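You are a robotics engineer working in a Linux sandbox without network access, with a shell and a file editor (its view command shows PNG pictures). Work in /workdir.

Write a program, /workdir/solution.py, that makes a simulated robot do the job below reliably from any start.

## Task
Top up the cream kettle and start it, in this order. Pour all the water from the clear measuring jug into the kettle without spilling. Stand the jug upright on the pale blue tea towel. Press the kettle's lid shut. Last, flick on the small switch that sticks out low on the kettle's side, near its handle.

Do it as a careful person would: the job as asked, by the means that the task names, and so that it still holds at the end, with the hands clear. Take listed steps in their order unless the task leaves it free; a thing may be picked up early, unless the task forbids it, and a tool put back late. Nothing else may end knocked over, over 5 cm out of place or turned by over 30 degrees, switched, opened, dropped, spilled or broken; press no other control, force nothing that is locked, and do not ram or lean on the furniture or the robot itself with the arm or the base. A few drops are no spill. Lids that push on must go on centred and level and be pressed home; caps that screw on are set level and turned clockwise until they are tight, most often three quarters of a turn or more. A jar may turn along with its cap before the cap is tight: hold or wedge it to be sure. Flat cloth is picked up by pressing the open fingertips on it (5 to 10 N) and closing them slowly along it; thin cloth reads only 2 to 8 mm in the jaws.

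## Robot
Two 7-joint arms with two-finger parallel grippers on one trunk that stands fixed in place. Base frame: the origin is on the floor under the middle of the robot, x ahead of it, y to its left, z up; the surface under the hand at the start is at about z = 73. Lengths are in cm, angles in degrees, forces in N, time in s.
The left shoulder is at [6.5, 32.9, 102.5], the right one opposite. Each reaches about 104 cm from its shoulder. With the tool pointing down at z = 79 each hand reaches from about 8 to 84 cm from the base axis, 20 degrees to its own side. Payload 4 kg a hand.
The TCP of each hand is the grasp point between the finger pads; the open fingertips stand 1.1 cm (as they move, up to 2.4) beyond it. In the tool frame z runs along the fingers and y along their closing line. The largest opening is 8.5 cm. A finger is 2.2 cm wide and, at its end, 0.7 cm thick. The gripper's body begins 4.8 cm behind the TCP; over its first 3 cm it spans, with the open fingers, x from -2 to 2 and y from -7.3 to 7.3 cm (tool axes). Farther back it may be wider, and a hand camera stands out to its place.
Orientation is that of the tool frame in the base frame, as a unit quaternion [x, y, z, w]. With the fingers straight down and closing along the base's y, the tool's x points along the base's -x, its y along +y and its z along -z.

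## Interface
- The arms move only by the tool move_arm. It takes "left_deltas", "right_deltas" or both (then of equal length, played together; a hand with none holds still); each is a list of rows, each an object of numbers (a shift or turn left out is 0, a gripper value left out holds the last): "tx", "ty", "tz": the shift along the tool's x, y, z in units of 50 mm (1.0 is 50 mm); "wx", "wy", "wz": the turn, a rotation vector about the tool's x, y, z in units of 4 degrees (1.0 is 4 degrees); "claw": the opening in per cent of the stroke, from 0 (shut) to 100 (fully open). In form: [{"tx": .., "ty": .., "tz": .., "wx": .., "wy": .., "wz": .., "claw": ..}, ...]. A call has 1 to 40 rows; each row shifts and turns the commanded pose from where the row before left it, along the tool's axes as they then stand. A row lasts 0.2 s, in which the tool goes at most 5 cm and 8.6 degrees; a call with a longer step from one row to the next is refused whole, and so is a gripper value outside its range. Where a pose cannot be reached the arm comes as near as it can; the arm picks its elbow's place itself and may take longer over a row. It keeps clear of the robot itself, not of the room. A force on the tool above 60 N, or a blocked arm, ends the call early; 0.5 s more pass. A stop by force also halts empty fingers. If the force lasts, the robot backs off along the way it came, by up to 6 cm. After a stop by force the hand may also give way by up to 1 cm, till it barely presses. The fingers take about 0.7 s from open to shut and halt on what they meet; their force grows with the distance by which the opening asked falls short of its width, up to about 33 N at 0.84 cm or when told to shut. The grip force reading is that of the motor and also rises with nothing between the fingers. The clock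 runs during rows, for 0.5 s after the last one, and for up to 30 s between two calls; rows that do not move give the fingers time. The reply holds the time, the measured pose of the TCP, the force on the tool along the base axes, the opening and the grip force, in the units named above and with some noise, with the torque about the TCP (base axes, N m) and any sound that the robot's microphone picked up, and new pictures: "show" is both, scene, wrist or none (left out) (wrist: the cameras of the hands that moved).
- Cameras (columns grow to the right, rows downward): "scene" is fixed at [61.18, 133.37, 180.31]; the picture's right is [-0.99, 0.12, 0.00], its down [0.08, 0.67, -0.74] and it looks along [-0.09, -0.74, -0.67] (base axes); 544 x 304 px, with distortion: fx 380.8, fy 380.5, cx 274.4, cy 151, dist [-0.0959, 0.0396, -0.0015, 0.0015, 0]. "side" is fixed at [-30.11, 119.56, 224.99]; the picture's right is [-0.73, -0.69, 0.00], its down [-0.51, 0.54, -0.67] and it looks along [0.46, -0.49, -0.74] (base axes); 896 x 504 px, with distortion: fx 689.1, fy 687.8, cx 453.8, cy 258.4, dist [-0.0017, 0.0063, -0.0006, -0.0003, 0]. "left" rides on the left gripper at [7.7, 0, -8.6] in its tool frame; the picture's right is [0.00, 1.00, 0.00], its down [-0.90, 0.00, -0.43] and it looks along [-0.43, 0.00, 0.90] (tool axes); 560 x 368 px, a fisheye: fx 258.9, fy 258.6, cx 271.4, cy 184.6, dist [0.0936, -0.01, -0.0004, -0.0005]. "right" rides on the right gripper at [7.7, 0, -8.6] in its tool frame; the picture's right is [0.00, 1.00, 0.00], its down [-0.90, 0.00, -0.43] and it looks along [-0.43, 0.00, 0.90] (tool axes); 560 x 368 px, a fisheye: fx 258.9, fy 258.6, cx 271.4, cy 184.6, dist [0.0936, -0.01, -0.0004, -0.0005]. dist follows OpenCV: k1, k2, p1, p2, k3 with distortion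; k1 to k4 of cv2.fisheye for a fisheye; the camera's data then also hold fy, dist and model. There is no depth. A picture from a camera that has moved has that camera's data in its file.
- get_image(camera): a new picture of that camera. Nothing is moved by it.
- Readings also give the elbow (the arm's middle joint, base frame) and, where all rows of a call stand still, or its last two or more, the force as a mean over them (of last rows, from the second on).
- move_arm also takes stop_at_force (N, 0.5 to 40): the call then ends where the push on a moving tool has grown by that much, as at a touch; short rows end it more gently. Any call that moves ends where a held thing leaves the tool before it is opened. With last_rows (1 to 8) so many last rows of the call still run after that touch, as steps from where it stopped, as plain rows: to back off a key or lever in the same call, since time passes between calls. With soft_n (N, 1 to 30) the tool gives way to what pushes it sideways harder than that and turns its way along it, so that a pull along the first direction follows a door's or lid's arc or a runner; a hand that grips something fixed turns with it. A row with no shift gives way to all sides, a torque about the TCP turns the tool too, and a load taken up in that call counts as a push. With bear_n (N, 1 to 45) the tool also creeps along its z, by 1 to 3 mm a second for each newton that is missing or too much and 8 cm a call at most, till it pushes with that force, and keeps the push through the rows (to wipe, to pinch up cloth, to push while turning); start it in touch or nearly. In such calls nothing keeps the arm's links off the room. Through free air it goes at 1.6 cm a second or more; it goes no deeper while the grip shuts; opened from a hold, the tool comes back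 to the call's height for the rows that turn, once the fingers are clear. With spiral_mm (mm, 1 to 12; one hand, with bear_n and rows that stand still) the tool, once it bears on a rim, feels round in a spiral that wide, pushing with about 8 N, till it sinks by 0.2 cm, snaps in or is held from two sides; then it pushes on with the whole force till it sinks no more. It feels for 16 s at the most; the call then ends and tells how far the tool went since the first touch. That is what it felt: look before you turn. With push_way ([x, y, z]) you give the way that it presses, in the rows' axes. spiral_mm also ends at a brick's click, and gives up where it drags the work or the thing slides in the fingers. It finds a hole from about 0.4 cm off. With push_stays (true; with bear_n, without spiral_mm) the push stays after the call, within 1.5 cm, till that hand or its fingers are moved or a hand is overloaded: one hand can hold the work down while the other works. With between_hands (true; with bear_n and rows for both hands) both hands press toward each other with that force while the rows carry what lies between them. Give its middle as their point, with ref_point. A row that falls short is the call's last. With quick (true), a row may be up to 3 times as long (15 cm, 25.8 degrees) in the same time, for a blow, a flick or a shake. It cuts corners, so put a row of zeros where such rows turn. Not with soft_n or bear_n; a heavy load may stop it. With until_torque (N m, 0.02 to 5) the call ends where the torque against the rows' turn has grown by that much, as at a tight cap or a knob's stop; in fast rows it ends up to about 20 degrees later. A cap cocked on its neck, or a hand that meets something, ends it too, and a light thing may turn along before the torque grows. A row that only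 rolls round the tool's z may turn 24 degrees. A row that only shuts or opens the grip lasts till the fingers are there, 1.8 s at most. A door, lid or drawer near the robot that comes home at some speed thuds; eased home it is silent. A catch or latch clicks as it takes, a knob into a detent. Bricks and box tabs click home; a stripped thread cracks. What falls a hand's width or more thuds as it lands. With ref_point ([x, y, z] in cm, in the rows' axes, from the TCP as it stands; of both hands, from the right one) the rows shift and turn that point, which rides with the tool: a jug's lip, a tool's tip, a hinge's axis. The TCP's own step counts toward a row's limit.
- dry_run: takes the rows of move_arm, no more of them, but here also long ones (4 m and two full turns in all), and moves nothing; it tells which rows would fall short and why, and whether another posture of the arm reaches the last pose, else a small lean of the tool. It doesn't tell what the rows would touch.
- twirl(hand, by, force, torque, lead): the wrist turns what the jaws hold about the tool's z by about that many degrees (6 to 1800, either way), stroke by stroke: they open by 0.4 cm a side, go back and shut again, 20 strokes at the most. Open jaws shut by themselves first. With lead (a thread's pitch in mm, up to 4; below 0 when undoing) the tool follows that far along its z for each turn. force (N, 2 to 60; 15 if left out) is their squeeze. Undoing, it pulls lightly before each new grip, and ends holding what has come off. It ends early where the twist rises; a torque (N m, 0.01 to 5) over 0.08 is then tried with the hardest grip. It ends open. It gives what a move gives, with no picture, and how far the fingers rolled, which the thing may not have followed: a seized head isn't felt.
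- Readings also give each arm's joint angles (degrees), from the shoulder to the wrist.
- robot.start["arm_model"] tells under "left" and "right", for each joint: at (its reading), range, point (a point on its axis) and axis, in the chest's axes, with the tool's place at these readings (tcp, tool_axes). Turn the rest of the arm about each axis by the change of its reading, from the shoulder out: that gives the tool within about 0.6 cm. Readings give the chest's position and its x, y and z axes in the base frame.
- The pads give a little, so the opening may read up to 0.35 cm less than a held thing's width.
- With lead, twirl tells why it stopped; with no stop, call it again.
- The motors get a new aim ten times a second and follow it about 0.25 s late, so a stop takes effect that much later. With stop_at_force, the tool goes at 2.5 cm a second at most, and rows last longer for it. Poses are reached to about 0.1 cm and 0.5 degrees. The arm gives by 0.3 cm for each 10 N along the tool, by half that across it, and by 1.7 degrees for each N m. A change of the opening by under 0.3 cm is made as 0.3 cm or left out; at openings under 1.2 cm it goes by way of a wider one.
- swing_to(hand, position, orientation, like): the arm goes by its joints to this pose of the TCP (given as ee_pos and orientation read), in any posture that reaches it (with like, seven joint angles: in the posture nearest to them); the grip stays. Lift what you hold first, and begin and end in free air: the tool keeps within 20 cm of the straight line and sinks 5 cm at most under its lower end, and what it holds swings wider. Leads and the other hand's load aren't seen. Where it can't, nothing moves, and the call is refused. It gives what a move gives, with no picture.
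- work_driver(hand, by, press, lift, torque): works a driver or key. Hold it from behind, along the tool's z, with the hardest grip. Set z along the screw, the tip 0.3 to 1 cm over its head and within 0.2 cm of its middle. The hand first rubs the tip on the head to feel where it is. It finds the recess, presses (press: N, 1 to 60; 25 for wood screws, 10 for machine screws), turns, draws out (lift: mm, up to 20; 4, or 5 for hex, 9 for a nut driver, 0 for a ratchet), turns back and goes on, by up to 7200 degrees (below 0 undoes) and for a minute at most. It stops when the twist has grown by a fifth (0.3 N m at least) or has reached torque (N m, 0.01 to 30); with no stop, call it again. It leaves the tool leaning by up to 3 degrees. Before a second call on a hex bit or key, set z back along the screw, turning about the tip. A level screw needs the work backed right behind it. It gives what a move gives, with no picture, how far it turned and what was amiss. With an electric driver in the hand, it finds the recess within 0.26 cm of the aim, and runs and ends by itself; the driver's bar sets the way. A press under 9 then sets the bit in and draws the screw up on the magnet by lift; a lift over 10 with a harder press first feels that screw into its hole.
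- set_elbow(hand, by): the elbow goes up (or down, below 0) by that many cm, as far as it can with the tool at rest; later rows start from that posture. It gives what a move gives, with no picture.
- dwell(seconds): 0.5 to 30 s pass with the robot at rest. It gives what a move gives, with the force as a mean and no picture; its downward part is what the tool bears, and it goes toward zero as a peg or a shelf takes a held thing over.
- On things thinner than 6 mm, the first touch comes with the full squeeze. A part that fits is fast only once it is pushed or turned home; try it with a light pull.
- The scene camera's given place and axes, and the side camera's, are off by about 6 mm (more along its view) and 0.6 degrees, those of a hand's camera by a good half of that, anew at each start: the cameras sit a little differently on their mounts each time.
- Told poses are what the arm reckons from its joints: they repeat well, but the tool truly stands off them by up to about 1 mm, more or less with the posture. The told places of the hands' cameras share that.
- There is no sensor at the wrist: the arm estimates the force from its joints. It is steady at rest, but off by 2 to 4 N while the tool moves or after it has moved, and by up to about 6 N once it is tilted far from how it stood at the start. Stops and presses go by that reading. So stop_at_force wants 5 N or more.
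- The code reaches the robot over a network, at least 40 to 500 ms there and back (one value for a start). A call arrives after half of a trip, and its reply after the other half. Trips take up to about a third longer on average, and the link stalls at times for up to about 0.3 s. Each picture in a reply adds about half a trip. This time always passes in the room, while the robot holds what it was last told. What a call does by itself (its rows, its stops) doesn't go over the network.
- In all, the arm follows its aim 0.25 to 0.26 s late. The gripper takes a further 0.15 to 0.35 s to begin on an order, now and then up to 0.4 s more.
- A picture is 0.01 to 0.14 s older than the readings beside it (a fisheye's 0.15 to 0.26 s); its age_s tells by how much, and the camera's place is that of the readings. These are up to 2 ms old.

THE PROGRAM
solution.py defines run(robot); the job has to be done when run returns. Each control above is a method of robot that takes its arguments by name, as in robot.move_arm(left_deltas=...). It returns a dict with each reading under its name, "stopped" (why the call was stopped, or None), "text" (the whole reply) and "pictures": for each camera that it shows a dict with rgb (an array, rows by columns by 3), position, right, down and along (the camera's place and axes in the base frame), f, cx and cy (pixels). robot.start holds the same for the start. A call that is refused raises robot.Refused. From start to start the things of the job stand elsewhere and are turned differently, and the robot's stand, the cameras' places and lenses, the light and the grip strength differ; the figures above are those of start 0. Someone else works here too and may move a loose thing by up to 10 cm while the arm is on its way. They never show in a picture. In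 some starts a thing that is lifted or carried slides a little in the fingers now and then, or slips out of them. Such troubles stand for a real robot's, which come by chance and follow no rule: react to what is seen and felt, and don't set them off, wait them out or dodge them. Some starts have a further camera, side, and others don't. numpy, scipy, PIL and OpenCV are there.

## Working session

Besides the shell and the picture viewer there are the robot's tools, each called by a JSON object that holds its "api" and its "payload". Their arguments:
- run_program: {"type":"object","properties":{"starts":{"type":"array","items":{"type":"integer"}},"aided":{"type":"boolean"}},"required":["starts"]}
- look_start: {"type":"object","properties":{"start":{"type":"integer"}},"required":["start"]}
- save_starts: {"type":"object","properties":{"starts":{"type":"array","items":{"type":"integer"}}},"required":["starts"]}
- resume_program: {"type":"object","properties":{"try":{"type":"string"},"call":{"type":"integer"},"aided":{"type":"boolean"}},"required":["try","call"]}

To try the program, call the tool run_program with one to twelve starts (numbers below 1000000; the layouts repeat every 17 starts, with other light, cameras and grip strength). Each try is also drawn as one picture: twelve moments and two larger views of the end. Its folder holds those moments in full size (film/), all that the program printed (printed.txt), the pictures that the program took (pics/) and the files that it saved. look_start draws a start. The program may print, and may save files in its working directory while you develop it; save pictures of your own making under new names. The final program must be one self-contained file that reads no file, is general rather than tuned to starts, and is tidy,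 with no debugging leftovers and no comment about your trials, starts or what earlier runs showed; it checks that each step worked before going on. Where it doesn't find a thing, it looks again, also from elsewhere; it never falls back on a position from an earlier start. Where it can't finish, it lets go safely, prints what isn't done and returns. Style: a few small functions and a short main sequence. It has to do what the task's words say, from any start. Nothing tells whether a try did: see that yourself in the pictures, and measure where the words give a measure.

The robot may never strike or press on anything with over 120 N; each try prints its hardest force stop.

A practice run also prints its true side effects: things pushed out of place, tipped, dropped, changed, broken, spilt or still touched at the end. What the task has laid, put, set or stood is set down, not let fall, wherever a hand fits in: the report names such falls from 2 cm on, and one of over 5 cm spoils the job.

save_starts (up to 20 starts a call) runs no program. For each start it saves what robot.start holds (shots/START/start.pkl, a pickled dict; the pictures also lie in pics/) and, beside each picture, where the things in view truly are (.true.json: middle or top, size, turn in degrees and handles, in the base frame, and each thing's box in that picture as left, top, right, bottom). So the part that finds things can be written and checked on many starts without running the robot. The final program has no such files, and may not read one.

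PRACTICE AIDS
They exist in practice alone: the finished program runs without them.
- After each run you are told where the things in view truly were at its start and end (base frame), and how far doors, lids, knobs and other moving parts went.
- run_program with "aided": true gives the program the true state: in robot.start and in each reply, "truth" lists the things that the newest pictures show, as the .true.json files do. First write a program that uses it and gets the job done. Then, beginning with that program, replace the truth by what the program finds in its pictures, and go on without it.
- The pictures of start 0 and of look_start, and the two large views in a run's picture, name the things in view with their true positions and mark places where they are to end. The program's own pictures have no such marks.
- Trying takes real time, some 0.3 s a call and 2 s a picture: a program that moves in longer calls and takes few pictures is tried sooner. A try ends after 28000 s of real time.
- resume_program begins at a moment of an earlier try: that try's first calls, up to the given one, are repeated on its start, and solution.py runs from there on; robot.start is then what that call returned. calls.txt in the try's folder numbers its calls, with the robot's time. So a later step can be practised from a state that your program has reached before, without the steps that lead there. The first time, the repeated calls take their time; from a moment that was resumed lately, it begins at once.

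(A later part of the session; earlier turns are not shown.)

```bash
cd /workdir && python3 -c "
import pickle,json,numpy as np,glob
for i in range(17):
    s=pickle.load(open(f'shots/{i}/start.pkl','rb'))
    th={}
    for f in glob.glob(f'shots/{i}/pics/*.true.json'):
        for t in json.load(open(f))['things']: th[t['name']]=t
    print('---',i,list(s['pictures']),'L',s['left_ee_pos'],s['left_orientation'],'R',s['right_ee_pos'],s['right_orientation'],'chest',s['chest position'],s['chest axes'][0])
    print('   scene',s['pictures']['scene']['position'],s['pictures']['scene']['rgb'].shape, 'side',s['pictures'].get('side',{}).get('position'), s['pictures']['left']['rgb'].shape,s['pictures']['left']['f'],s['pictures']['left']['model'])
    for n,t in sorted(th.items()):
        print('   ',n,{k:v for k,v in t.items() if k not in('name','box','own_corners','moves','tilt')})
"
```

```text
--- 0 ['scene', 'right', 'left', 'side'] L [31.74, 33.29, 123.88] [0.0, 1.0, -0.001, 0.001] R [45.8, 3.69, 119.07] [0.001, 1.0, 0.002, 0.002] chest [-0.01, -0.01, 102.48] [1.0, -0.0004, 0.0]
   scene [ 61.18 133.37 180.31] (304, 544, 3) side [-30.11 119.56 224.99] (368, 560, 3) 258.9 fisheye
    flask cup {'centre': [75.0, 20.0, 96.2], 'size': [7.4, 7.2, 6.6], 'yaw': -90.0, 'foot_top_z': [92.9, 99.5]}
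    kettle {'centre': [67.0, 50.6, 84.4], 'size': [21.9, 15.6, 19.6], 'yaw': -90.0, 'foot_top_z': [74.6, 94.2], 'handles': [[67.0, 41.3, 85.9]]}
    kettle lid {'centre': [67.1, 48.4, 100.2], 'handles': [[67.0, 46.3, 102.2]], 'axis': [1.0, 0.0, 0.0], 'pivot': [67.0, 47.6, 94.5], 'now': 82.0, 'shut_open': [0.0, 82.0]}
    kettle switch {'centre': [57.4, 48.2, 76.8], 'handles': [[56.9, 48.0, 77.2]], 'axis': [0.5, -0.87, 0.0], 'pivot': [60.8, 50.2, 76.8], 'now': 0.0, 'shut_open': [0.0, 14.0]}
    measuring jug {'centre': [46.5, 61.5, 80.2], 'size': [17.3, 12.0, 14.5], 'yaw': -166.0, 'foot_top_z': [73.0, 87.5], 'handles': [[38.7, 59.6, 81.0]]}
    tea towel {'centre': [44.9, -25.1, 73.1], 'corners': [[32.5, -42.1, 73.1], [62.3, -37.1, 73.1], [57.8, -7.1, 73.1], [28.0, -12.1, 73.1]], 'top_z': 73.3, 'lies_open': 1.0}
--- 1 ['scene', 'right', 'left', 'side'] L [32.7, 43.41, 119.1] [0.0, 1.0, 0.0, 0.0] R [45.94, 2.06, 119.09] [0.001, 1.0, 0.001, -0.001] chest [0.0, -0.0, 102.48] [1.0, -0.0004, 0.0]
   scene [ 64.39 114.25 194.01] (304, 544, 3) side [ -6.62  94.09 194.02] (368, 560, 3) 258.9 fisheye
    flask cup {'centre': [80.0, 20.0, 96.2], 'size': [7.4, 7.2, 6.6], 'yaw': -90.0, 'foot_top_z': [92.9, 99.5]}
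    kettle {'centre': [72.0, 50.6, 84.4], 'size': [21.9, 15.6, 19.6], 'yaw': -90.0, 'foot_top_z': [74.6, 94.2], 'handles': [[72.0, 41.3, 85.9]]}
    kettle lid {'centre': [72.1, 48.4, 100.2], 'handles': [[72.0, 46.3, 102.2]], 'axis': [1.0, 0.0, 0.0], 'pivot': [72.0, 47.6, 94.5], 'now': 82.0, 'shut_open': [0.0, 82.0]}
    kettle switch {'centre': [62.4, 48.2, 76.8], 'handles': [[61.9, 48.0, 77.2]], 'axis': [0.5, -0.87, 0.0], 'pivot': [65.8, 50.2, 76.8], 'now': 0.0, 'shut_open': [0.0, 14.0]}
    measuring jug {'centre': [46.8, 54.9, 80.2], 'size': [17.3, 12.0, 14.5], 'yaw': -171.0, 'foot_top_z': [73.0, 87.5], 'handles': [[38.8, 53.6, 81.0]]}
    mug {'centre': [34.0, 13.0, 77.7], 'size': [11.6, 7.8, 9.5], 'yaw': -140.0, 'foot_top_z': [73.0, 82.5], 'handles': [[29.9, 9.6, 78.5]]}
    tea towel {'centre': [49.9, -25.1, 73.1], 'corners': [[37.5, -42.2, 73.1], [67.3, -37.1, 73.1], [62.8, -7.1, 73.1], [33.0, -12.1, 73.1]], 'top_z': 73.3, 'lies_open': 1.0}
--- 2 ['scene', 'right', 'left', 'side'] L [31.98, 33.0, 124.18] [0.0, 1.0, 0.0, -0.001] R [45.95, 1.27, 119.07] [0.001, 1.0, 0.0, 0.0] chest [-0.01, 0.0, 102.48] [1.0, -0.0004, 0.0]
   scene [ 63.9  107.71 159.1 ] (304, 544, 3) side [  2.16  87.29 158.2 ] (368, 560, 3) 258.9 fisheye
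    kettle {'centre': [77.0, 50.6, 84.4], 'size': [21.9, 15.6, 19.6], 'yaw': -90.0, 'foot_top_z': [74.6, 94.2], 'handles': [[77.0, 41.3, 85.9]]}
    kettle lid {'centre': [77.1, 48.4, 100.2], 'handles': [[77.0, 46.3, 102.2]], 'axis': [1.0, 0.0, 0.0], 'pivot': [77.0, 47.6, 94.5], 'now': 82.0, 'shut_open': [0.0, 82.0]}
    kettle switch {'centre': [67.4, 48.2, 76.8], 'handles': [[66.9, 48.0, 77.2]], 'axis': [0.5, -0.87, 0.0], 'pivot': [70.8, 50.2, 76.8], 'now': 0.0, 'shut_open': [0.0, 14.0]}
    measuring jug {'centre': [54.4, 61.9, 80.2], 'size': [17.3, 12.0, 14.5], 'yaw': 33.0, 'foot_top_z': [73.0, 87.5], 'handles': [[61.1, 66.3, 81.0]]}
    mug {'centre': [47.0, 16.4, 77.7], 'size': [11.6, 7.8, 9.5], 'yaw': -140.0, 'foot_top_z': [73.0, 82.5], 'handles': [[42.9, 13.0, 78.5]]}
    tea towel {'centre': [54.9, -25.1, 73.1], 'corners': [[42.5, -42.2, 73.1], [72.3, -37.1, 73.1], [67.8, -7.1, 73.1], [38.0, -12.1, 73.1]], 'top_z': 73.3, 'lies_open': 1.0}
--- 3 ['scene', 'right', 'left', 'side'] L [37.12, 39.65, 119.1] [0.001, 1.0, 0.0, 0.0] R [37.55, 0.97, 123.89] [0.0, 1.0, 0.001, 0.001] chest [-0.0, 0.0, 102.48] [1.0, -0.0004, 0.0]
   scene [  2.7   94.8  158.45] (304, 544, 3) side [ 69.55 138.92 177.72] (368, 560, 3) 258.9 fisheye
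    kettle {'centre': [72.0, 55.6, 84.4], 'size': [21.9, 15.6, 19.6], 'yaw': -90.0, 'foot_top_z': [74.6, 94.2], 'handles': [[72.0, 46.3, 85.9]]}
    kettle lid {'centre': [72.1, 53.4, 100.2], 'handles': [[72.0, 51.3, 102.2]], 'axis': [1.0, 0.0, 0.0], 'pivot': [72.0, 52.6, 94.5], 'now': 82.0, 'shut_open': [0.0, 82.0]}
    kettle switch {'centre': [62.4, 53.2, 76.8], 'handles': [[61.9, 53.0, 77.2]], 'axis': [0.5, -0.87, 0.0], 'pivot': [65.8, 55.2, 76.8], 'now': 0.0, 'shut_open': [0.0, 14.0]}
    measuring jug {'centre': [43.9, 66.7, 80.2], 'size': [17.3, 12.0, 14.5], 'yaw': -167.0, 'foot_top_z': [73.0, 87.5], 'handles': [[36.1, 64.9, 81.0]]}
    mug {'centre': [40.6, 35.0, 77.7], 'size': [11.6, 7.8, 9.5], 'yaw': 180.0, 'foot_top_z': [73.0, 82.5], 'handles': [[35.3, 35.0, 78.5]]}
    tea towel {'centre': [49.9, -20.1, 73.1], 'corners': [[37.5, -37.2, 73.1], [67.3, -32.1, 73.1], [62.8, -2.1, 73.1], [33.0, -7.1, 73.1]], 'top_z': 73.3, 'lies_open': 1.0}
--- 4 ['scene', 'right', 'left', 'side'] L [35.74, 40.93, 119.11] [0.0, 1.0, 0.0, 0.0] R [37.19, 5.55, 119.09] [0.0, 1.0, 0.0, 0.0] chest [0.0, 0.01, 102.49] [1.0, -0.0004, 0.0]
   scene [  5.09 102.14 151.69] (304, 544, 3) side [ 71.01 110.64 159.18] (368, 560, 3) 258.9 fisheye
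    kettle {'centre': [72.0, 55.6, 84.4], 'size': [21.9, 15.6, 19.6], 'yaw': -90.0, 'foot_top_z': [74.6, 94.2], 'handles': [[72.0, 46.3, 85.9]]}
    kettle lid {'centre': [72.1, 53.4, 100.2], 'handles': [[72.0, 51.3, 102.2]], 'axis': [1.0, 0.0, 0.0], 'pivot': [72.0, 52.6, 94.5], 'now': 82.0, 'shut_open': [0.0, 82.0]}
    kettle switch {'centre': [62.4, 53.2, 76.8], 'handles': [[61.9, 53.0, 77.2]], 'axis': [0.5, -0.87, 0.0], 'pivot': [65.8, 55.2, 76.8], 'now': 0.0, 'shut_open': [0.0, 14.0]}
    measuring jug {'centre': [48.7, 65.7, 80.2], 'size': [17.3, 12.0, 14.5], 'yaw': 65.0, 'foot_top_z': [73.0, 87.5], 'handles': [[52.2, 73.0, 81.0]]}
    mug {'centre': [42.0, 26.1, 77.7], 'size': [11.6, 7.8, 9.5], 'yaw': -140.0, 'foot_top_z': [73.0, 82.5], 'handles': [[37.9, 22.7, 78.5]]}
    tea towel {'centre': [49.9, -20.1, 73.1], 'corners': [[37.5, -37.2, 73.1], [67.3, -32.1, 73.1], [62.8, -2.1, 73.1], [33.0, -7.1, 73.1]], 'top_z': 73.3, 'lies_open': 1.0}
--- 5 ['scene', 'right', 'left', 'side'] L [37.33, 39.43, 119.07] [0.001, 1.0, -0.001, -0.001] R [45.96, 2.2, 119.09] [0.002, 1.0, 0.0, 0.0] chest [0.0, 0.01, 102.47] [1.0, -0.0004, 0.0]
   scene [ 30.84  97.88 160.82] (304, 544, 3) side [-30.96 131.12 209.78] (368, 560, 3) 258.9 fisheye
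    flask cup {'centre': [80.0, 20.0, 96.2], 'size': [7.4, 7.2, 6.6], 'yaw': -90.0, 'foot_top_z': [92.9, 99.5]}
    kettle {'centre': [72.0, 50.6, 84.4], 'size': [21.9, 15.6, 19.6], 'yaw': -90.0, 'foot_top_z': [74.6, 94.2], 'handles': [[72.0, 41.3, 85.9]]}
    kettle lid {'centre': [72.1, 48.4, 100.2], 'handles': [[72.0, 46.3, 102.2]], 'axis': [1.0, 0.0, 0.0], 'pivot': [72.0, 47.6, 94.5], 'now': 82.0, 'shut_open': [0.0, 82.0]}
    kettle switch {'centre': [62.4, 48.2, 76.8], 'handles': [[61.9, 48.0, 77.2]], 'axis': [0.5, -0.87, 0.0], 'pivot': [65.8, 50.2, 76.8], 'now': 0.0, 'shut_open': [0.0, 14.0]}
    measuring jug {'centre': [38.9, 54.9, 80.2], 'size': [17.3, 12.0, 14.5], 'yaw': -136.0, 'foot_top_z': [73.0, 87.5], 'handles': [[33.0, 49.3, 81.0]]}
    mug {'centre': [38.0, 13.0, 77.7], 'size': [11.6, 7.8, 9.5], 'yaw': -140.0, 'foot_top_z': [73.0, 82.5], 'handles': [[33.9, 9.6, 78.5]]}
    tea towel {'centre': [49.9, -25.1, 73.1], 'corners': [[37.5, -42.2, 73.1], [67.3, -37.1, 73.1], [62.8, -7.1, 73.1], [33.0, -12.1, 73.1]], 'top_z': 73.3, 'lies_open': 1.0}
--- 6 ['scene', 'right', 'left', 'side'] L [31.77, 44.07, 119.14] [0.0, 1.0, 0.0, 0.002] R [45.96, 1.09, 119.08] [0.0, 1.0, 0.0, 0.0] chest [-0.0, -0.01, 102.46] [1.0, -0.0004, 0.0]
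   scene [ 92.2  100.25 211.65] (304, 544, 3) side [ 26.39 106.74 153.26] (368, 560, 3) 258.9 fisheye
    kettle {'centre': [77.0, 50.6, 84.4], 'size': [21.9, 15.6, 19.6], 'yaw': -90.0, 'foot_top_z': [74.6, 94.2], 'handles': [[77.0, 41.3, 85.9]]}
    kettle lid {'centre': [77.1, 48.4, 100.2], 'handles': [[77.0, 46.3, 102.2]], 'axis': [1.0, 0.0, 0.0], 'pivot': [77.0, 47.6, 94.5], 'now': 82.0, 'shut_open': [0.0, 82.0]}
    kettle switch {'centre': [67.4, 48.2, 76.8], 'handles': [[66.9, 48.0, 77.2]], 'axis': [0.5, -0.87, 0.0], 'pivot': [70.8, 50.2, 76.8], 'now': 0.0, 'shut_open': [0.0, 14.0]}
    measuring jug {'centre': [54.5, 62.4, 80.2], 'size': [17.3, 12.0, 14.5], 'yaw': 118.0, 'foot_top_z': [73.0, 87.5], 'handles': [[50.7, 69.4, 81.0]]}
    mug {'centre': [37.7, 13.0, 77.7], 'size': [11.6, 7.8, 9.5], 'yaw': -140.0, 'foot_top_z': [73.0, 82.5], 'handles': [[33.6, 9.6, 78.5]]}
    tea towel {'centre': [54.9, -25.1, 73.1], 'corners': [[42.5, -42.2, 73.1], [72.3, -37.1, 73.1], [67.8, -7.1, 73.1], [38.0, -12.1, 73.1]], 'top_z': 73.3, 'lies_open': 1.0}
--- 7 ['scene', 'right', 'left', 'side'] L [30.21, 45.14, 119.1] [0.001, 1.0, 0.0, 0.0] R [37.52, 3.48, 119.13] [0.001, 1.0, 0.0, 0.001] chest [0.01, 0.0, 102.49] [1.0, -0.0004, 0.0]
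   scene [ 78.18  94.27 210.  ] (304, 544, 3) side [-48.48 113.91 215.03] (368, 560, 3) 258.9 fisheye
    kettle {'centre': [72.0, 50.6, 84.4], 'size': [21.9, 15.6, 19.6], 'yaw': -90.0, 'foot_top_z': [74.6, 94.2], 'handles': [[72.0, 41.3, 85.9]]}
    kettle lid {'centre': [72.1, 48.4, 100.2], 'handles': [[72.0, 46.3, 102.2]], 'axis': [1.0, 0.0, 0.0], 'pivot': [72.0, 47.6, 94.5], 'now': 82.0, 'shut_open': [0.0, 82.0]}
    kettle switch {'centre': [62.4, 48.2, 76.8], 'handles': [[61.9, 48.0, 77.2]], 'axis': [0.5, -0.87, 0.0], 'pivot': [65.8, 50.2, 76.8], 'now': 0.0, 'shut_open': [0.0, 14.0]}
    measuring jug {'centre': [34.0, 51.1, 80.2], 'size': [17.3, 12.0, 14.5], 'yaw': 4.0, 'foot_top_z': [73.0, 87.5], 'handles': [[42.0, 51.6, 81.0]]}
    mug {'centre': [42.0, 3.1, 77.7], 'size': [11.6, 7.8, 9.5], 'yaw': -140.0, 'foot_top_z': [73.0, 82.5], 'handles': [[37.9, -0.3, 78.5]]}
    tea towel {'centre': [49.9, -25.1, 73.1], 'corners': [[37.5, -42.2, 73.1], [67.3, -37.1, 73.1], [62.8, -7.1, 73.1], [33.0, -12.1, 73.1]], 'top_z': 73.3, 'lies_open': 1.0}
--- 8 ['scene', 'right', 'left', 'side'] L [34.65, 41.85, 119.07] [0.0, 1.0, 0.0, 0.0] R [37.07, 6.49, 119.12] [0.001, 1.0, 0.001, 0.0] chest [-0.0, -0.02, 102.47] [1.0, -0.0004, 0.0]
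   scene [ 82.07  88.2  172.19] (304, 544, 3) side [ -7.49  89.01 155.53] (368, 560, 3) 258.9 fisheye
    kettle {'centre': [72.0, 50.6, 84.4], 'size': [21.9, 15.6, 19.6], 'yaw': -90.0, 'foot_top_z': [74.6, 94.2], 'handles': [[72.0, 41.3, 85.9]]}
    kettle lid {'centre': [72.1, 48.4, 100.2], 'handles': [[72.0, 46.3, 102.2]], 'axis': [1.0, 0.0, 0.0], 'pivot': [72.0, 47.6, 94.5], 'now': 82.0, 'shut_open': [0.0, 82.0]}
    kettle switch {'centre': [62.4, 48.2, 76.8], 'handles': [[61.9, 48.0, 77.2]], 'axis': [0.5, -0.87, 0.0], 'pivot': [65.8, 50.2, 76.8], 'now': 0.0, 'shut_open': [0.0, 14.0]}
    measuring jug {'centre': [35.9, 61.8, 80.2], 'size': [17.3, 12.0, 14.5], 'yaw': 156.0, 'foot_top_z': [73.0, 87.5], 'handles': [[28.5, 65.1, 81.0]]}
    mug {'centre': [45.0, 41.5, 77.7], 'size': [11.6, 7.8, 9.5], 'yaw': 180.0, 'foot_top_z': [73.0, 82.5], 'handles': [[39.7, 41.5, 78.5]]}
    tea towel {'centre': [49.9, -25.1, 73.1], 'corners': [[37.5, -42.2, 73.1], [67.3, -37.1, 73.1], [62.8, -7.1, 73.1], [33.0, -12.1, 73.1]], 'top_z': 73.3, 'lies_open': 1.0}
--- 9 ['scene', 'right', 'left', 'side'] L [33.33, 42.94, 119.14] [0.0, 1.0, 0.0, 0.001] R [37.3, 5.37, 121.5] [0.001, 1.0, 0.0, 0.0] chest [-0.01, -0.01, 102.51] [1.0, -0.0004, 0.0]
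   scene [ 71.02 101.31 205.98] (304, 544, 3) side [ 16.18  76.31 177.68] (368, 560, 3) 258.9 fisheye
    kettle {'centre': [72.0, 50.6, 84.4], 'size': [21.9, 15.6, 19.6], 'yaw': -90.0, 'foot_top_z': [74.6, 94.2], 'handles': [[72.0, 41.3, 85.9]]}
    kettle lid {'centre': [72.1, 48.4, 100.2], 'handles': [[72.0, 46.3, 102.2]], 'axis': [1.0, 0.0, 0.0], 'pivot': [72.0, 47.6, 94.5], 'now': 82.0, 'shut_open': [0.0, 82.0]}
    kettle switch {'centre': [62.4, 48.2, 76.8], 'handles': [[61.9, 48.0, 77.2]], 'axis': [0.5, -0.87, 0.0], 'pivot': [65.8, 50.2, 76.8], 'now': 0.0, 'shut_open': [0.0, 14.0]}
    measuring jug {'centre': [33.7, 56.4, 80.2], 'size': [17.3, 12.0, 14.5], 'yaw': -163.0, 'foot_top_z': [73.0, 87.5], 'handles': [[26.0, 54.0, 81.0]]}
    mug {'centre': [45.0, 36.3, 77.7], 'size': [11.6, 7.8, 9.5], 'yaw': 180.0, 'foot_top_z': [73.0, 82.5], 'handles': [[39.7, 36.3, 78.5]]}
    tea towel {'centre': [49.9, -25.1, 73.1], 'corners': [[37.5, -42.2, 73.1], [67.3, -37.1, 73.1], [62.8, -7.1, 73.1], [33.0, -12.1, 73.1]], 'top_z': 73.3, 'lies_open': 1.0}
--- 10 ['scene', 'right', 'left', 'side'] L [33.8, 42.57, 119.1] [-0.001, 1.0, -0.001, 0.0] R [37.63, 0.33, 122.02] [0.0, 1.0, 0.001, 0.001] chest [0.01, 0.01, 102.47] [1.0, 0.0, 0.0]
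   scene [ 47.51 110.98 150.91] (304, 544, 3) side [ 77.89  97.94 211.53] (368, 560, 3) 258.9 fisheye
    kettle {'centre': [67.0, 55.7, 84.4], 'size': [21.9, 15.6, 19.6], 'yaw': -90.0, 'foot_top_z': [74.6, 94.2], 'handles': [[67.0, 46.3, 85.9]]}
    kettle lid {'centre': [67.1, 53.5, 100.2], 'handles': [[67.0, 51.4, 102.2]], 'axis': [1.0, 0.0, 0.0], 'pivot': [67.0, 52.6, 94.5], 'now': 82.0, 'shut_open': [0.0, 82.0]}
    kettle switch {'centre': [57.3, 53.3, 76.8], 'handles': [[56.9, 53.0, 77.2]], 'axis': [0.5, -0.87, 0.0], 'pivot': [60.7, 55.2, 76.8], 'now': 0.0, 'shut_open': [0.0, 14.0]}
    measuring jug {'centre': [45.3, 59.4, 80.2], 'size': [17.3, 12.0, 14.5], 'yaw': 109.0, 'foot_top_z': [73.0, 87.5], 'handles': [[42.7, 67.0, 81.0]]}
    mug {'centre': [37.0, 26.4, 77.7], 'size': [11.6, 7.8, 9.5], 'yaw': -140.0, 'foot_top_z': [73.0, 82.5], 'handles': [[32.9, 23.0, 78.5]]}
    tea towel {'centre': [44.9, -20.1, 73.1], 'corners': [[32.5, -37.1, 73.1], [62.3, -32.1, 73.1], [57.8, -2.1, 73.1], [28.0, -7.1, 73.1]], 'top_z': 73.3, 'lies_open': 1.0}
--- 11 ['scene', 'right', 'left', 'side'] L [32.0, 33.0, 122.94] [0.0, 1.0, -0.001, 0.001] R [37.45, 3.77, 119.14] [0.002, 1.0, 0.001, 0.0] chest [0.0, 0.01, 102.49] [1.0, -0.0004, 0.0]
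   scene [ 68.84  96.2  162.75] (304, 544, 3) side [  9.95  85.28 162.77] (368, 560, 3) 258.9 fisheye
    kettle {'centre': [72.0, 50.6, 84.4], 'size': [21.9, 15.6, 19.6], 'yaw': -90.0, 'foot_top_z': [74.6, 94.2], 'handles': [[72.0, 41.3, 85.9]]}
    kettle lid {'centre': [72.1, 48.4, 100.2], 'handles': [[72.0, 46.3, 102.2]], 'axis': [1.0, 0.0, 0.0], 'pivot': [72.0, 47.6, 94.5], 'now': 82.0, 'shut_open': [0.0, 82.0]}
    kettle switch {'centre': [62.4, 48.2, 76.8], 'handles': [[61.9, 48.0, 77.2]], 'axis': [0.5, -0.87, 0.0], 'pivot': [65.8, 50.2, 76.8], 'now': 0.0, 'shut_open': [0.0, 14.0]}
    measuring jug {'centre': [46.0, 54.3, 80.2], 'size': [17.3, 12.0, 14.5], 'yaw': 109.0, 'foot_top_z': [73.0, 87.5], 'handles': [[43.4, 61.9, 81.0]]}
    mug {'centre': [42.0, 16.5, 77.7], 'size': [11.6, 7.8, 9.5], 'yaw': -140.0, 'foot_top_z': [73.0, 82.5], 'handles': [[37.9, 13.1, 78.5]]}
    tea towel {'centre': [49.9, -25.1, 73.1], 'corners': [[37.5, -42.2, 73.1], [67.3, -37.1, 73.1], [62.8, -7.1, 73.1], [33.0, -12.1, 73.1]], 'top_z': 73.3, 'lies_open': 1.0}
--- 12 ['scene', 'right', 'left', 'side'] L [36.54, 40.31, 119.1] [0.0, 1.0, 0.0, 0.001] R [37.44, 3.95, 121.24] [0.001, 1.0, -0.001, 0.0] chest [0.0, -0.0, 102.47] [1.0, -0.0004, 0.0]
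   scene [ 69.89  84.93 171.61] (304, 544, 3) side [ 84.9  136.14 224.31] (368, 560, 3) 258.9 fisheye
    kettle {'centre': [72.0, 50.6, 84.4], 'size': [21.9, 15.6, 19.6], 'yaw': -90.0, 'foot_top_z': [74.6, 94.2], 'handles': [[72.0, 41.3, 85.9]]}
    kettle lid {'centre': [72.1, 48.4, 100.2], 'handles': [[72.0, 46.3, 102.2]], 'axis': [1.0, 0.0, 0.0], 'pivot': [72.0, 47.6, 94.5], 'now': 82.0, 'shut_open': [0.0, 82.0]}
    kettle switch {'centre': [62.4, 48.2, 76.8], 'handles': [[61.9, 48.0, 77.2]], 'axis': [0.5, -0.87, 0.0], 'pivot': [65.8, 50.2, 76.8], 'now': 0.0, 'shut_open': [0.0, 14.0]}
    measuring jug {'centre': [41.1, 49.0, 80.2], 'size': [17.3, 12.0, 14.5], 'yaw': -174.0, 'foot_top_z': [73.0, 87.5], 'handles': [[33.1, 48.1, 81.0]]}
    mug {'centre': [37.1, 30.0, 77.7], 'size': [11.6, 7.8, 9.5], 'yaw': 180.0, 'foot_top_z': [73.0, 82.5], 'handles': [[31.8, 30.0, 78.5]]}
    tea towel {'centre': [49.9, -25.1, 73.1], 'corners': [[37.5, -42.2, 73.1], [67.3, -37.1, 73.1], [62.8, -7.1, 73.1], [33.0, -12.1, 73.1]], 'top_z': 73.3, 'lies_open': 1.0}
--- 13 ['scene', 'right', 'left', 'side'] L [33.77, 42.52, 119.13] [0.0, 1.0, 0.0, 0.001] R [36.88, 7.41, 119.04] [0.001, 1.0, -0.001, 0.0] chest [0.01, 0.01, 102.49] [1.0, -0.0004, 0.0]
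   scene [ 36.89  90.98 169.83] (304, 544, 3) side [ 82.37 140.35 220.81] (368, 560, 3) 258.9 fisheye
    kettle {'centre': [67.0, 50.6, 84.4], 'size': [21.9, 15.6, 19.6], 'yaw': -90.0, 'foot_top_z': [74.6, 94.2], 'handles': [[67.0, 41.3, 85.9]]}
    kettle lid {'centre': [67.1, 48.4, 100.2], 'handles': [[67.0, 46.3, 102.2]], 'axis': [1.0, 0.0, 0.0], 'pivot': [67.0, 47.6, 94.5], 'now': 82.0, 'shut_open': [0.0, 82.0]}
    kettle switch {'centre': [57.4, 48.2, 76.8], 'handles': [[56.9, 48.0, 77.2]], 'axis': [0.5, -0.87, 0.0], 'pivot': [60.8, 50.2, 76.8], 'now': 0.0, 'shut_open': [0.0, 14.0]}
    measuring jug {'centre': [30.4, 40.7, 80.2], 'size': [17.3, 12.0, 14.5], 'yaw': 111.0, 'foot_top_z': [73.0, 87.5], 'handles': [[27.5, 48.2, 81.0]]}
    mug {'centre': [40.0, 21.2, 77.7], 'size': [11.6, 7.8, 9.5], 'yaw': 180.0, 'foot_top_z': [73.0, 82.5], 'handles': [[34.7, 21.2, 78.5]]}
    tea towel {'centre': [44.9, -25.1, 73.1], 'corners': [[32.5, -42.1, 73.1], [62.3, -37.1, 73.1], [57.8, -7.1, 73.1], [28.0, -12.1, 73.1]], 'top_z': 73.3, 'lies_open': 1.0}
--- 14 ['scene', 'right', 'left', 'side'] L [31.47, 33.49, 123.44] [-0.001, 1.0, -0.001, 0.001] R [37.45, 3.68, 121.64] [0.001, 1.0, 0.0, 0.0] chest [-0.01, 0.01, 102.48] [1.0, -0.0004, 0.0]
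   scene [ 68.13  86.72 170.05] (304, 544, 3) side [ 33.19 142.35 221.61] (368, 560, 3) 258.9 fisheye
    kettle {'centre': [67.0, 50.6, 84.4], 'size': [21.9, 15.6, 19.6], 'yaw': -90.0, 'foot_top_z': [74.6, 94.2], 'handles': [[67.0, 41.3, 85.9]]}
    kettle lid {'centre': [67.1, 48.4, 100.2], 'handles': [[67.0, 46.3, 102.2]], 'axis': [1.0, 0.0, 0.0], 'pivot': [67.0, 47.6, 94.5], 'now': 82.0, 'shut_open': [0.0, 82.0]}
    kettle switch {'centre': [57.4, 48.2, 76.8], 'handles': [[56.9, 48.0, 77.2]], 'axis': [0.5, -0.87, 0.0], 'pivot': [60.8, 50.2, 76.8], 'now': 0.0, 'shut_open': [0.0, 14.0]}
    measuring jug {'centre': [45.5, 50.8, 80.2], 'size': [17.3, 12.0, 14.5], 'yaw': -133.0, 'foot_top_z': [73.0, 87.5], 'handles': [[40.0, 44.9, 81.0]]}
    tea towel {'centre': [44.9, -25.1, 73.1], 'corners': [[32.5, -42.1, 73.1], [62.3, -37.1, 73.1], [57.8, -7.1, 73.1], [28.0, -12.1, 73.1]], 'top_z': 73.3, 'lies_open': 1.0}
--- 15 ['scene', 'right', 'left', 'side'] L [34.6, 41.91, 119.09] [-0.001, 1.0, 0.0, -0.001] R [45.81, 3.66, 119.04] [0.001, 1.0, 0.001, 0.001] chest [0.02, 0.01, 102.47] [1.0, -0.0004, 0.0]
   scene [ 75.91  97.78 162.51] (304, 544, 3) side [ 11.39 100.54 201.24] (368, 560, 3) 258.9 fisheye
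    kettle {'centre': [72.0, 55.6, 84.4], 'size': [21.9, 15.6, 19.6], 'yaw': -90.0, 'foot_top_z': [74.6, 94.2], 'handles': [[72.0, 46.3, 85.9]]}
    kettle lid {'centre': [72.1, 53.4, 100.2], 'handles': [[72.0, 51.3, 102.2]], 'axis': [1.0, 0.0, 0.0], 'pivot': [72.0, 52.6, 94.5], 'now': 82.0, 'shut_open': [0.0, 82.0]}
    kettle switch {'centre': [62.4, 53.2, 76.8], 'handles': [[61.9, 53.0, 77.2]], 'axis': [0.5, -0.87, 0.0], 'pivot': [65.8, 55.2, 76.8], 'now': 0.0, 'shut_open': [0.0, 14.0]}
    measuring jug {'centre': [51.7, 51.3, 80.2], 'size': [17.3, 12.0, 14.5], 'yaw': 98.0, 'foot_top_z': [73.0, 87.5], 'handles': [[50.6, 59.3, 81.0]]}
    mug {'centre': [45.1, 18.0, 77.7], 'size': [11.6, 7.8, 9.5], 'yaw': -140.0, 'foot_top_z': [73.0, 82.5], 'handles': [[41.0, 14.6, 78.5]]}
    tea towel {'centre': [49.9, -20.1, 73.1], 'corners': [[37.5, -37.2, 73.1], [67.3, -32.1, 73.1], [62.8, -2.1, 73.1], [33.0, -7.1, 73.1]], 'top_z': 73.3, 'lies_open': 1.0}
--- 16 ['scene', 'right', 'left', 'side'] L [34.03, 42.32, 119.15] [0.0, 1.0, -0.001, 0.002] R [37.37, 4.38, 119.13] [0.001, 1.0, 0.0, 0.0] chest [-0.01, -0.01, 102.48] [1.0, -0.0004, 0.0]
   scene [ 53.76 104.47 157.43] (304, 544, 3) side [ -8.26  88.12 157.46] (368, 560, 3) 258.9 fisheye
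    kettle {'centre': [67.0, 50.6, 84.4], 'size': [21.9, 15.6, 19.6], 'yaw': -90.0, 'foot_top_z': [74.6, 94.2], 'handles': [[67.0, 41.3, 85.9]]}
    kettle lid {'centre': [67.1, 48.4, 100.2], 'handles': [[67.0, 46.3, 102.2]], 'axis': [1.0, 0.0, 0.0], 'pivot': [67.0, 47.6, 94.5], 'now': 82.0, 'shut_open': [0.0, 82.0]}
    kettle switch {'centre': [57.4, 48.2, 76.8], 'handles': [[56.9, 48.0, 77.2]], 'axis': [0.5, -0.87, 0.0], 'pivot': [60.8, 50.2, 76.8], 'now': 0.0, 'shut_open': [0.0, 14.0]}
    measuring jug {'centre': [30.0, 58.7, 80.2], 'size': [17.3, 12.0, 14.5], 'yaw': 96.0, 'foot_top_z': [73.0, 87.5], 'handles': [[29.1, 66.7, 81.0]]}
    mug {'centre': [37.0, 5.2, 77.7], 'size': [11.6, 7.8, 9.5], 'yaw': -140.0, 'foot_top_z': [73.0, 82.5], 'handles': [[32.9, 1.8, 78.5]]}
    tea towel {'centre': [44.9, -25.1, 73.1], 'corners': [[32.5, -42.1, 73.1], [62.3, -37.1, 73.1], [57.8, -7.1, 73.1], [28.0, -12.1, 73.1]], 'top_z': 73.3, 'lies_open': 1.0}
```

```bash
cd /workdir && mkdir -p tmp && cat > tmp/mont.py <<'EOF'
import sys,cv2,numpy as np
def mont(files,cols,out,scale=1.0,labels=None):
    ims=[cv2.imread(f) if isinstance(f,str) else f for f in files]
    ims=[cv2.resize(i,None,fx=scale,fy=scale,interpolation=cv2.INTER_AREA if scale<1 else cv2.INTER_CUBIC) for i in ims]
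    h=max(i.shape[0] for i in ims);w=max(i.shape[1] for i in ims)
    rows=(len(ims)+cols-1)//cols
    M=np.zeros((rows*h,cols*w,3),np.uint8)
    for k,i in enumerate(ims):
        r,c=divmod(k,cols);M[r*h:r*h+i.shape[0],c*w:c*w+i.shape[1]]=i
        if labels: cv2.putText(M,str(labels[k]),(c*w+4,r*h+16),0,0.55,(0,0,255),2)
    cv2.imwrite(out,M)
if __name__=='__main__':
    mont(sys.argv[4:],int(sys.argv[2]),sys.argv[1],float(sys.argv[3]),[f.split('/')[-1][:-4] for f in sys.argv[4:]])
EOF
python3 -c "
import sys;sys.path.insert(0,'tmp')
from mont import mont
mont([f'shots/{i}/pics/000_left.png' for i in range(9)],3,'tmp/a.png',1,list(range(9)))
mont([f'shots/{i}/pics/000_left.png' for i in range(9,17)],3,'tmp/b.png',1,list(range(9,17)))
mont([f'shots/{i}/pics/000_scene.png' for i in range(9)],3,'tmp/c.png',1,list(range(9)))
"
```

```text
(no output)
```

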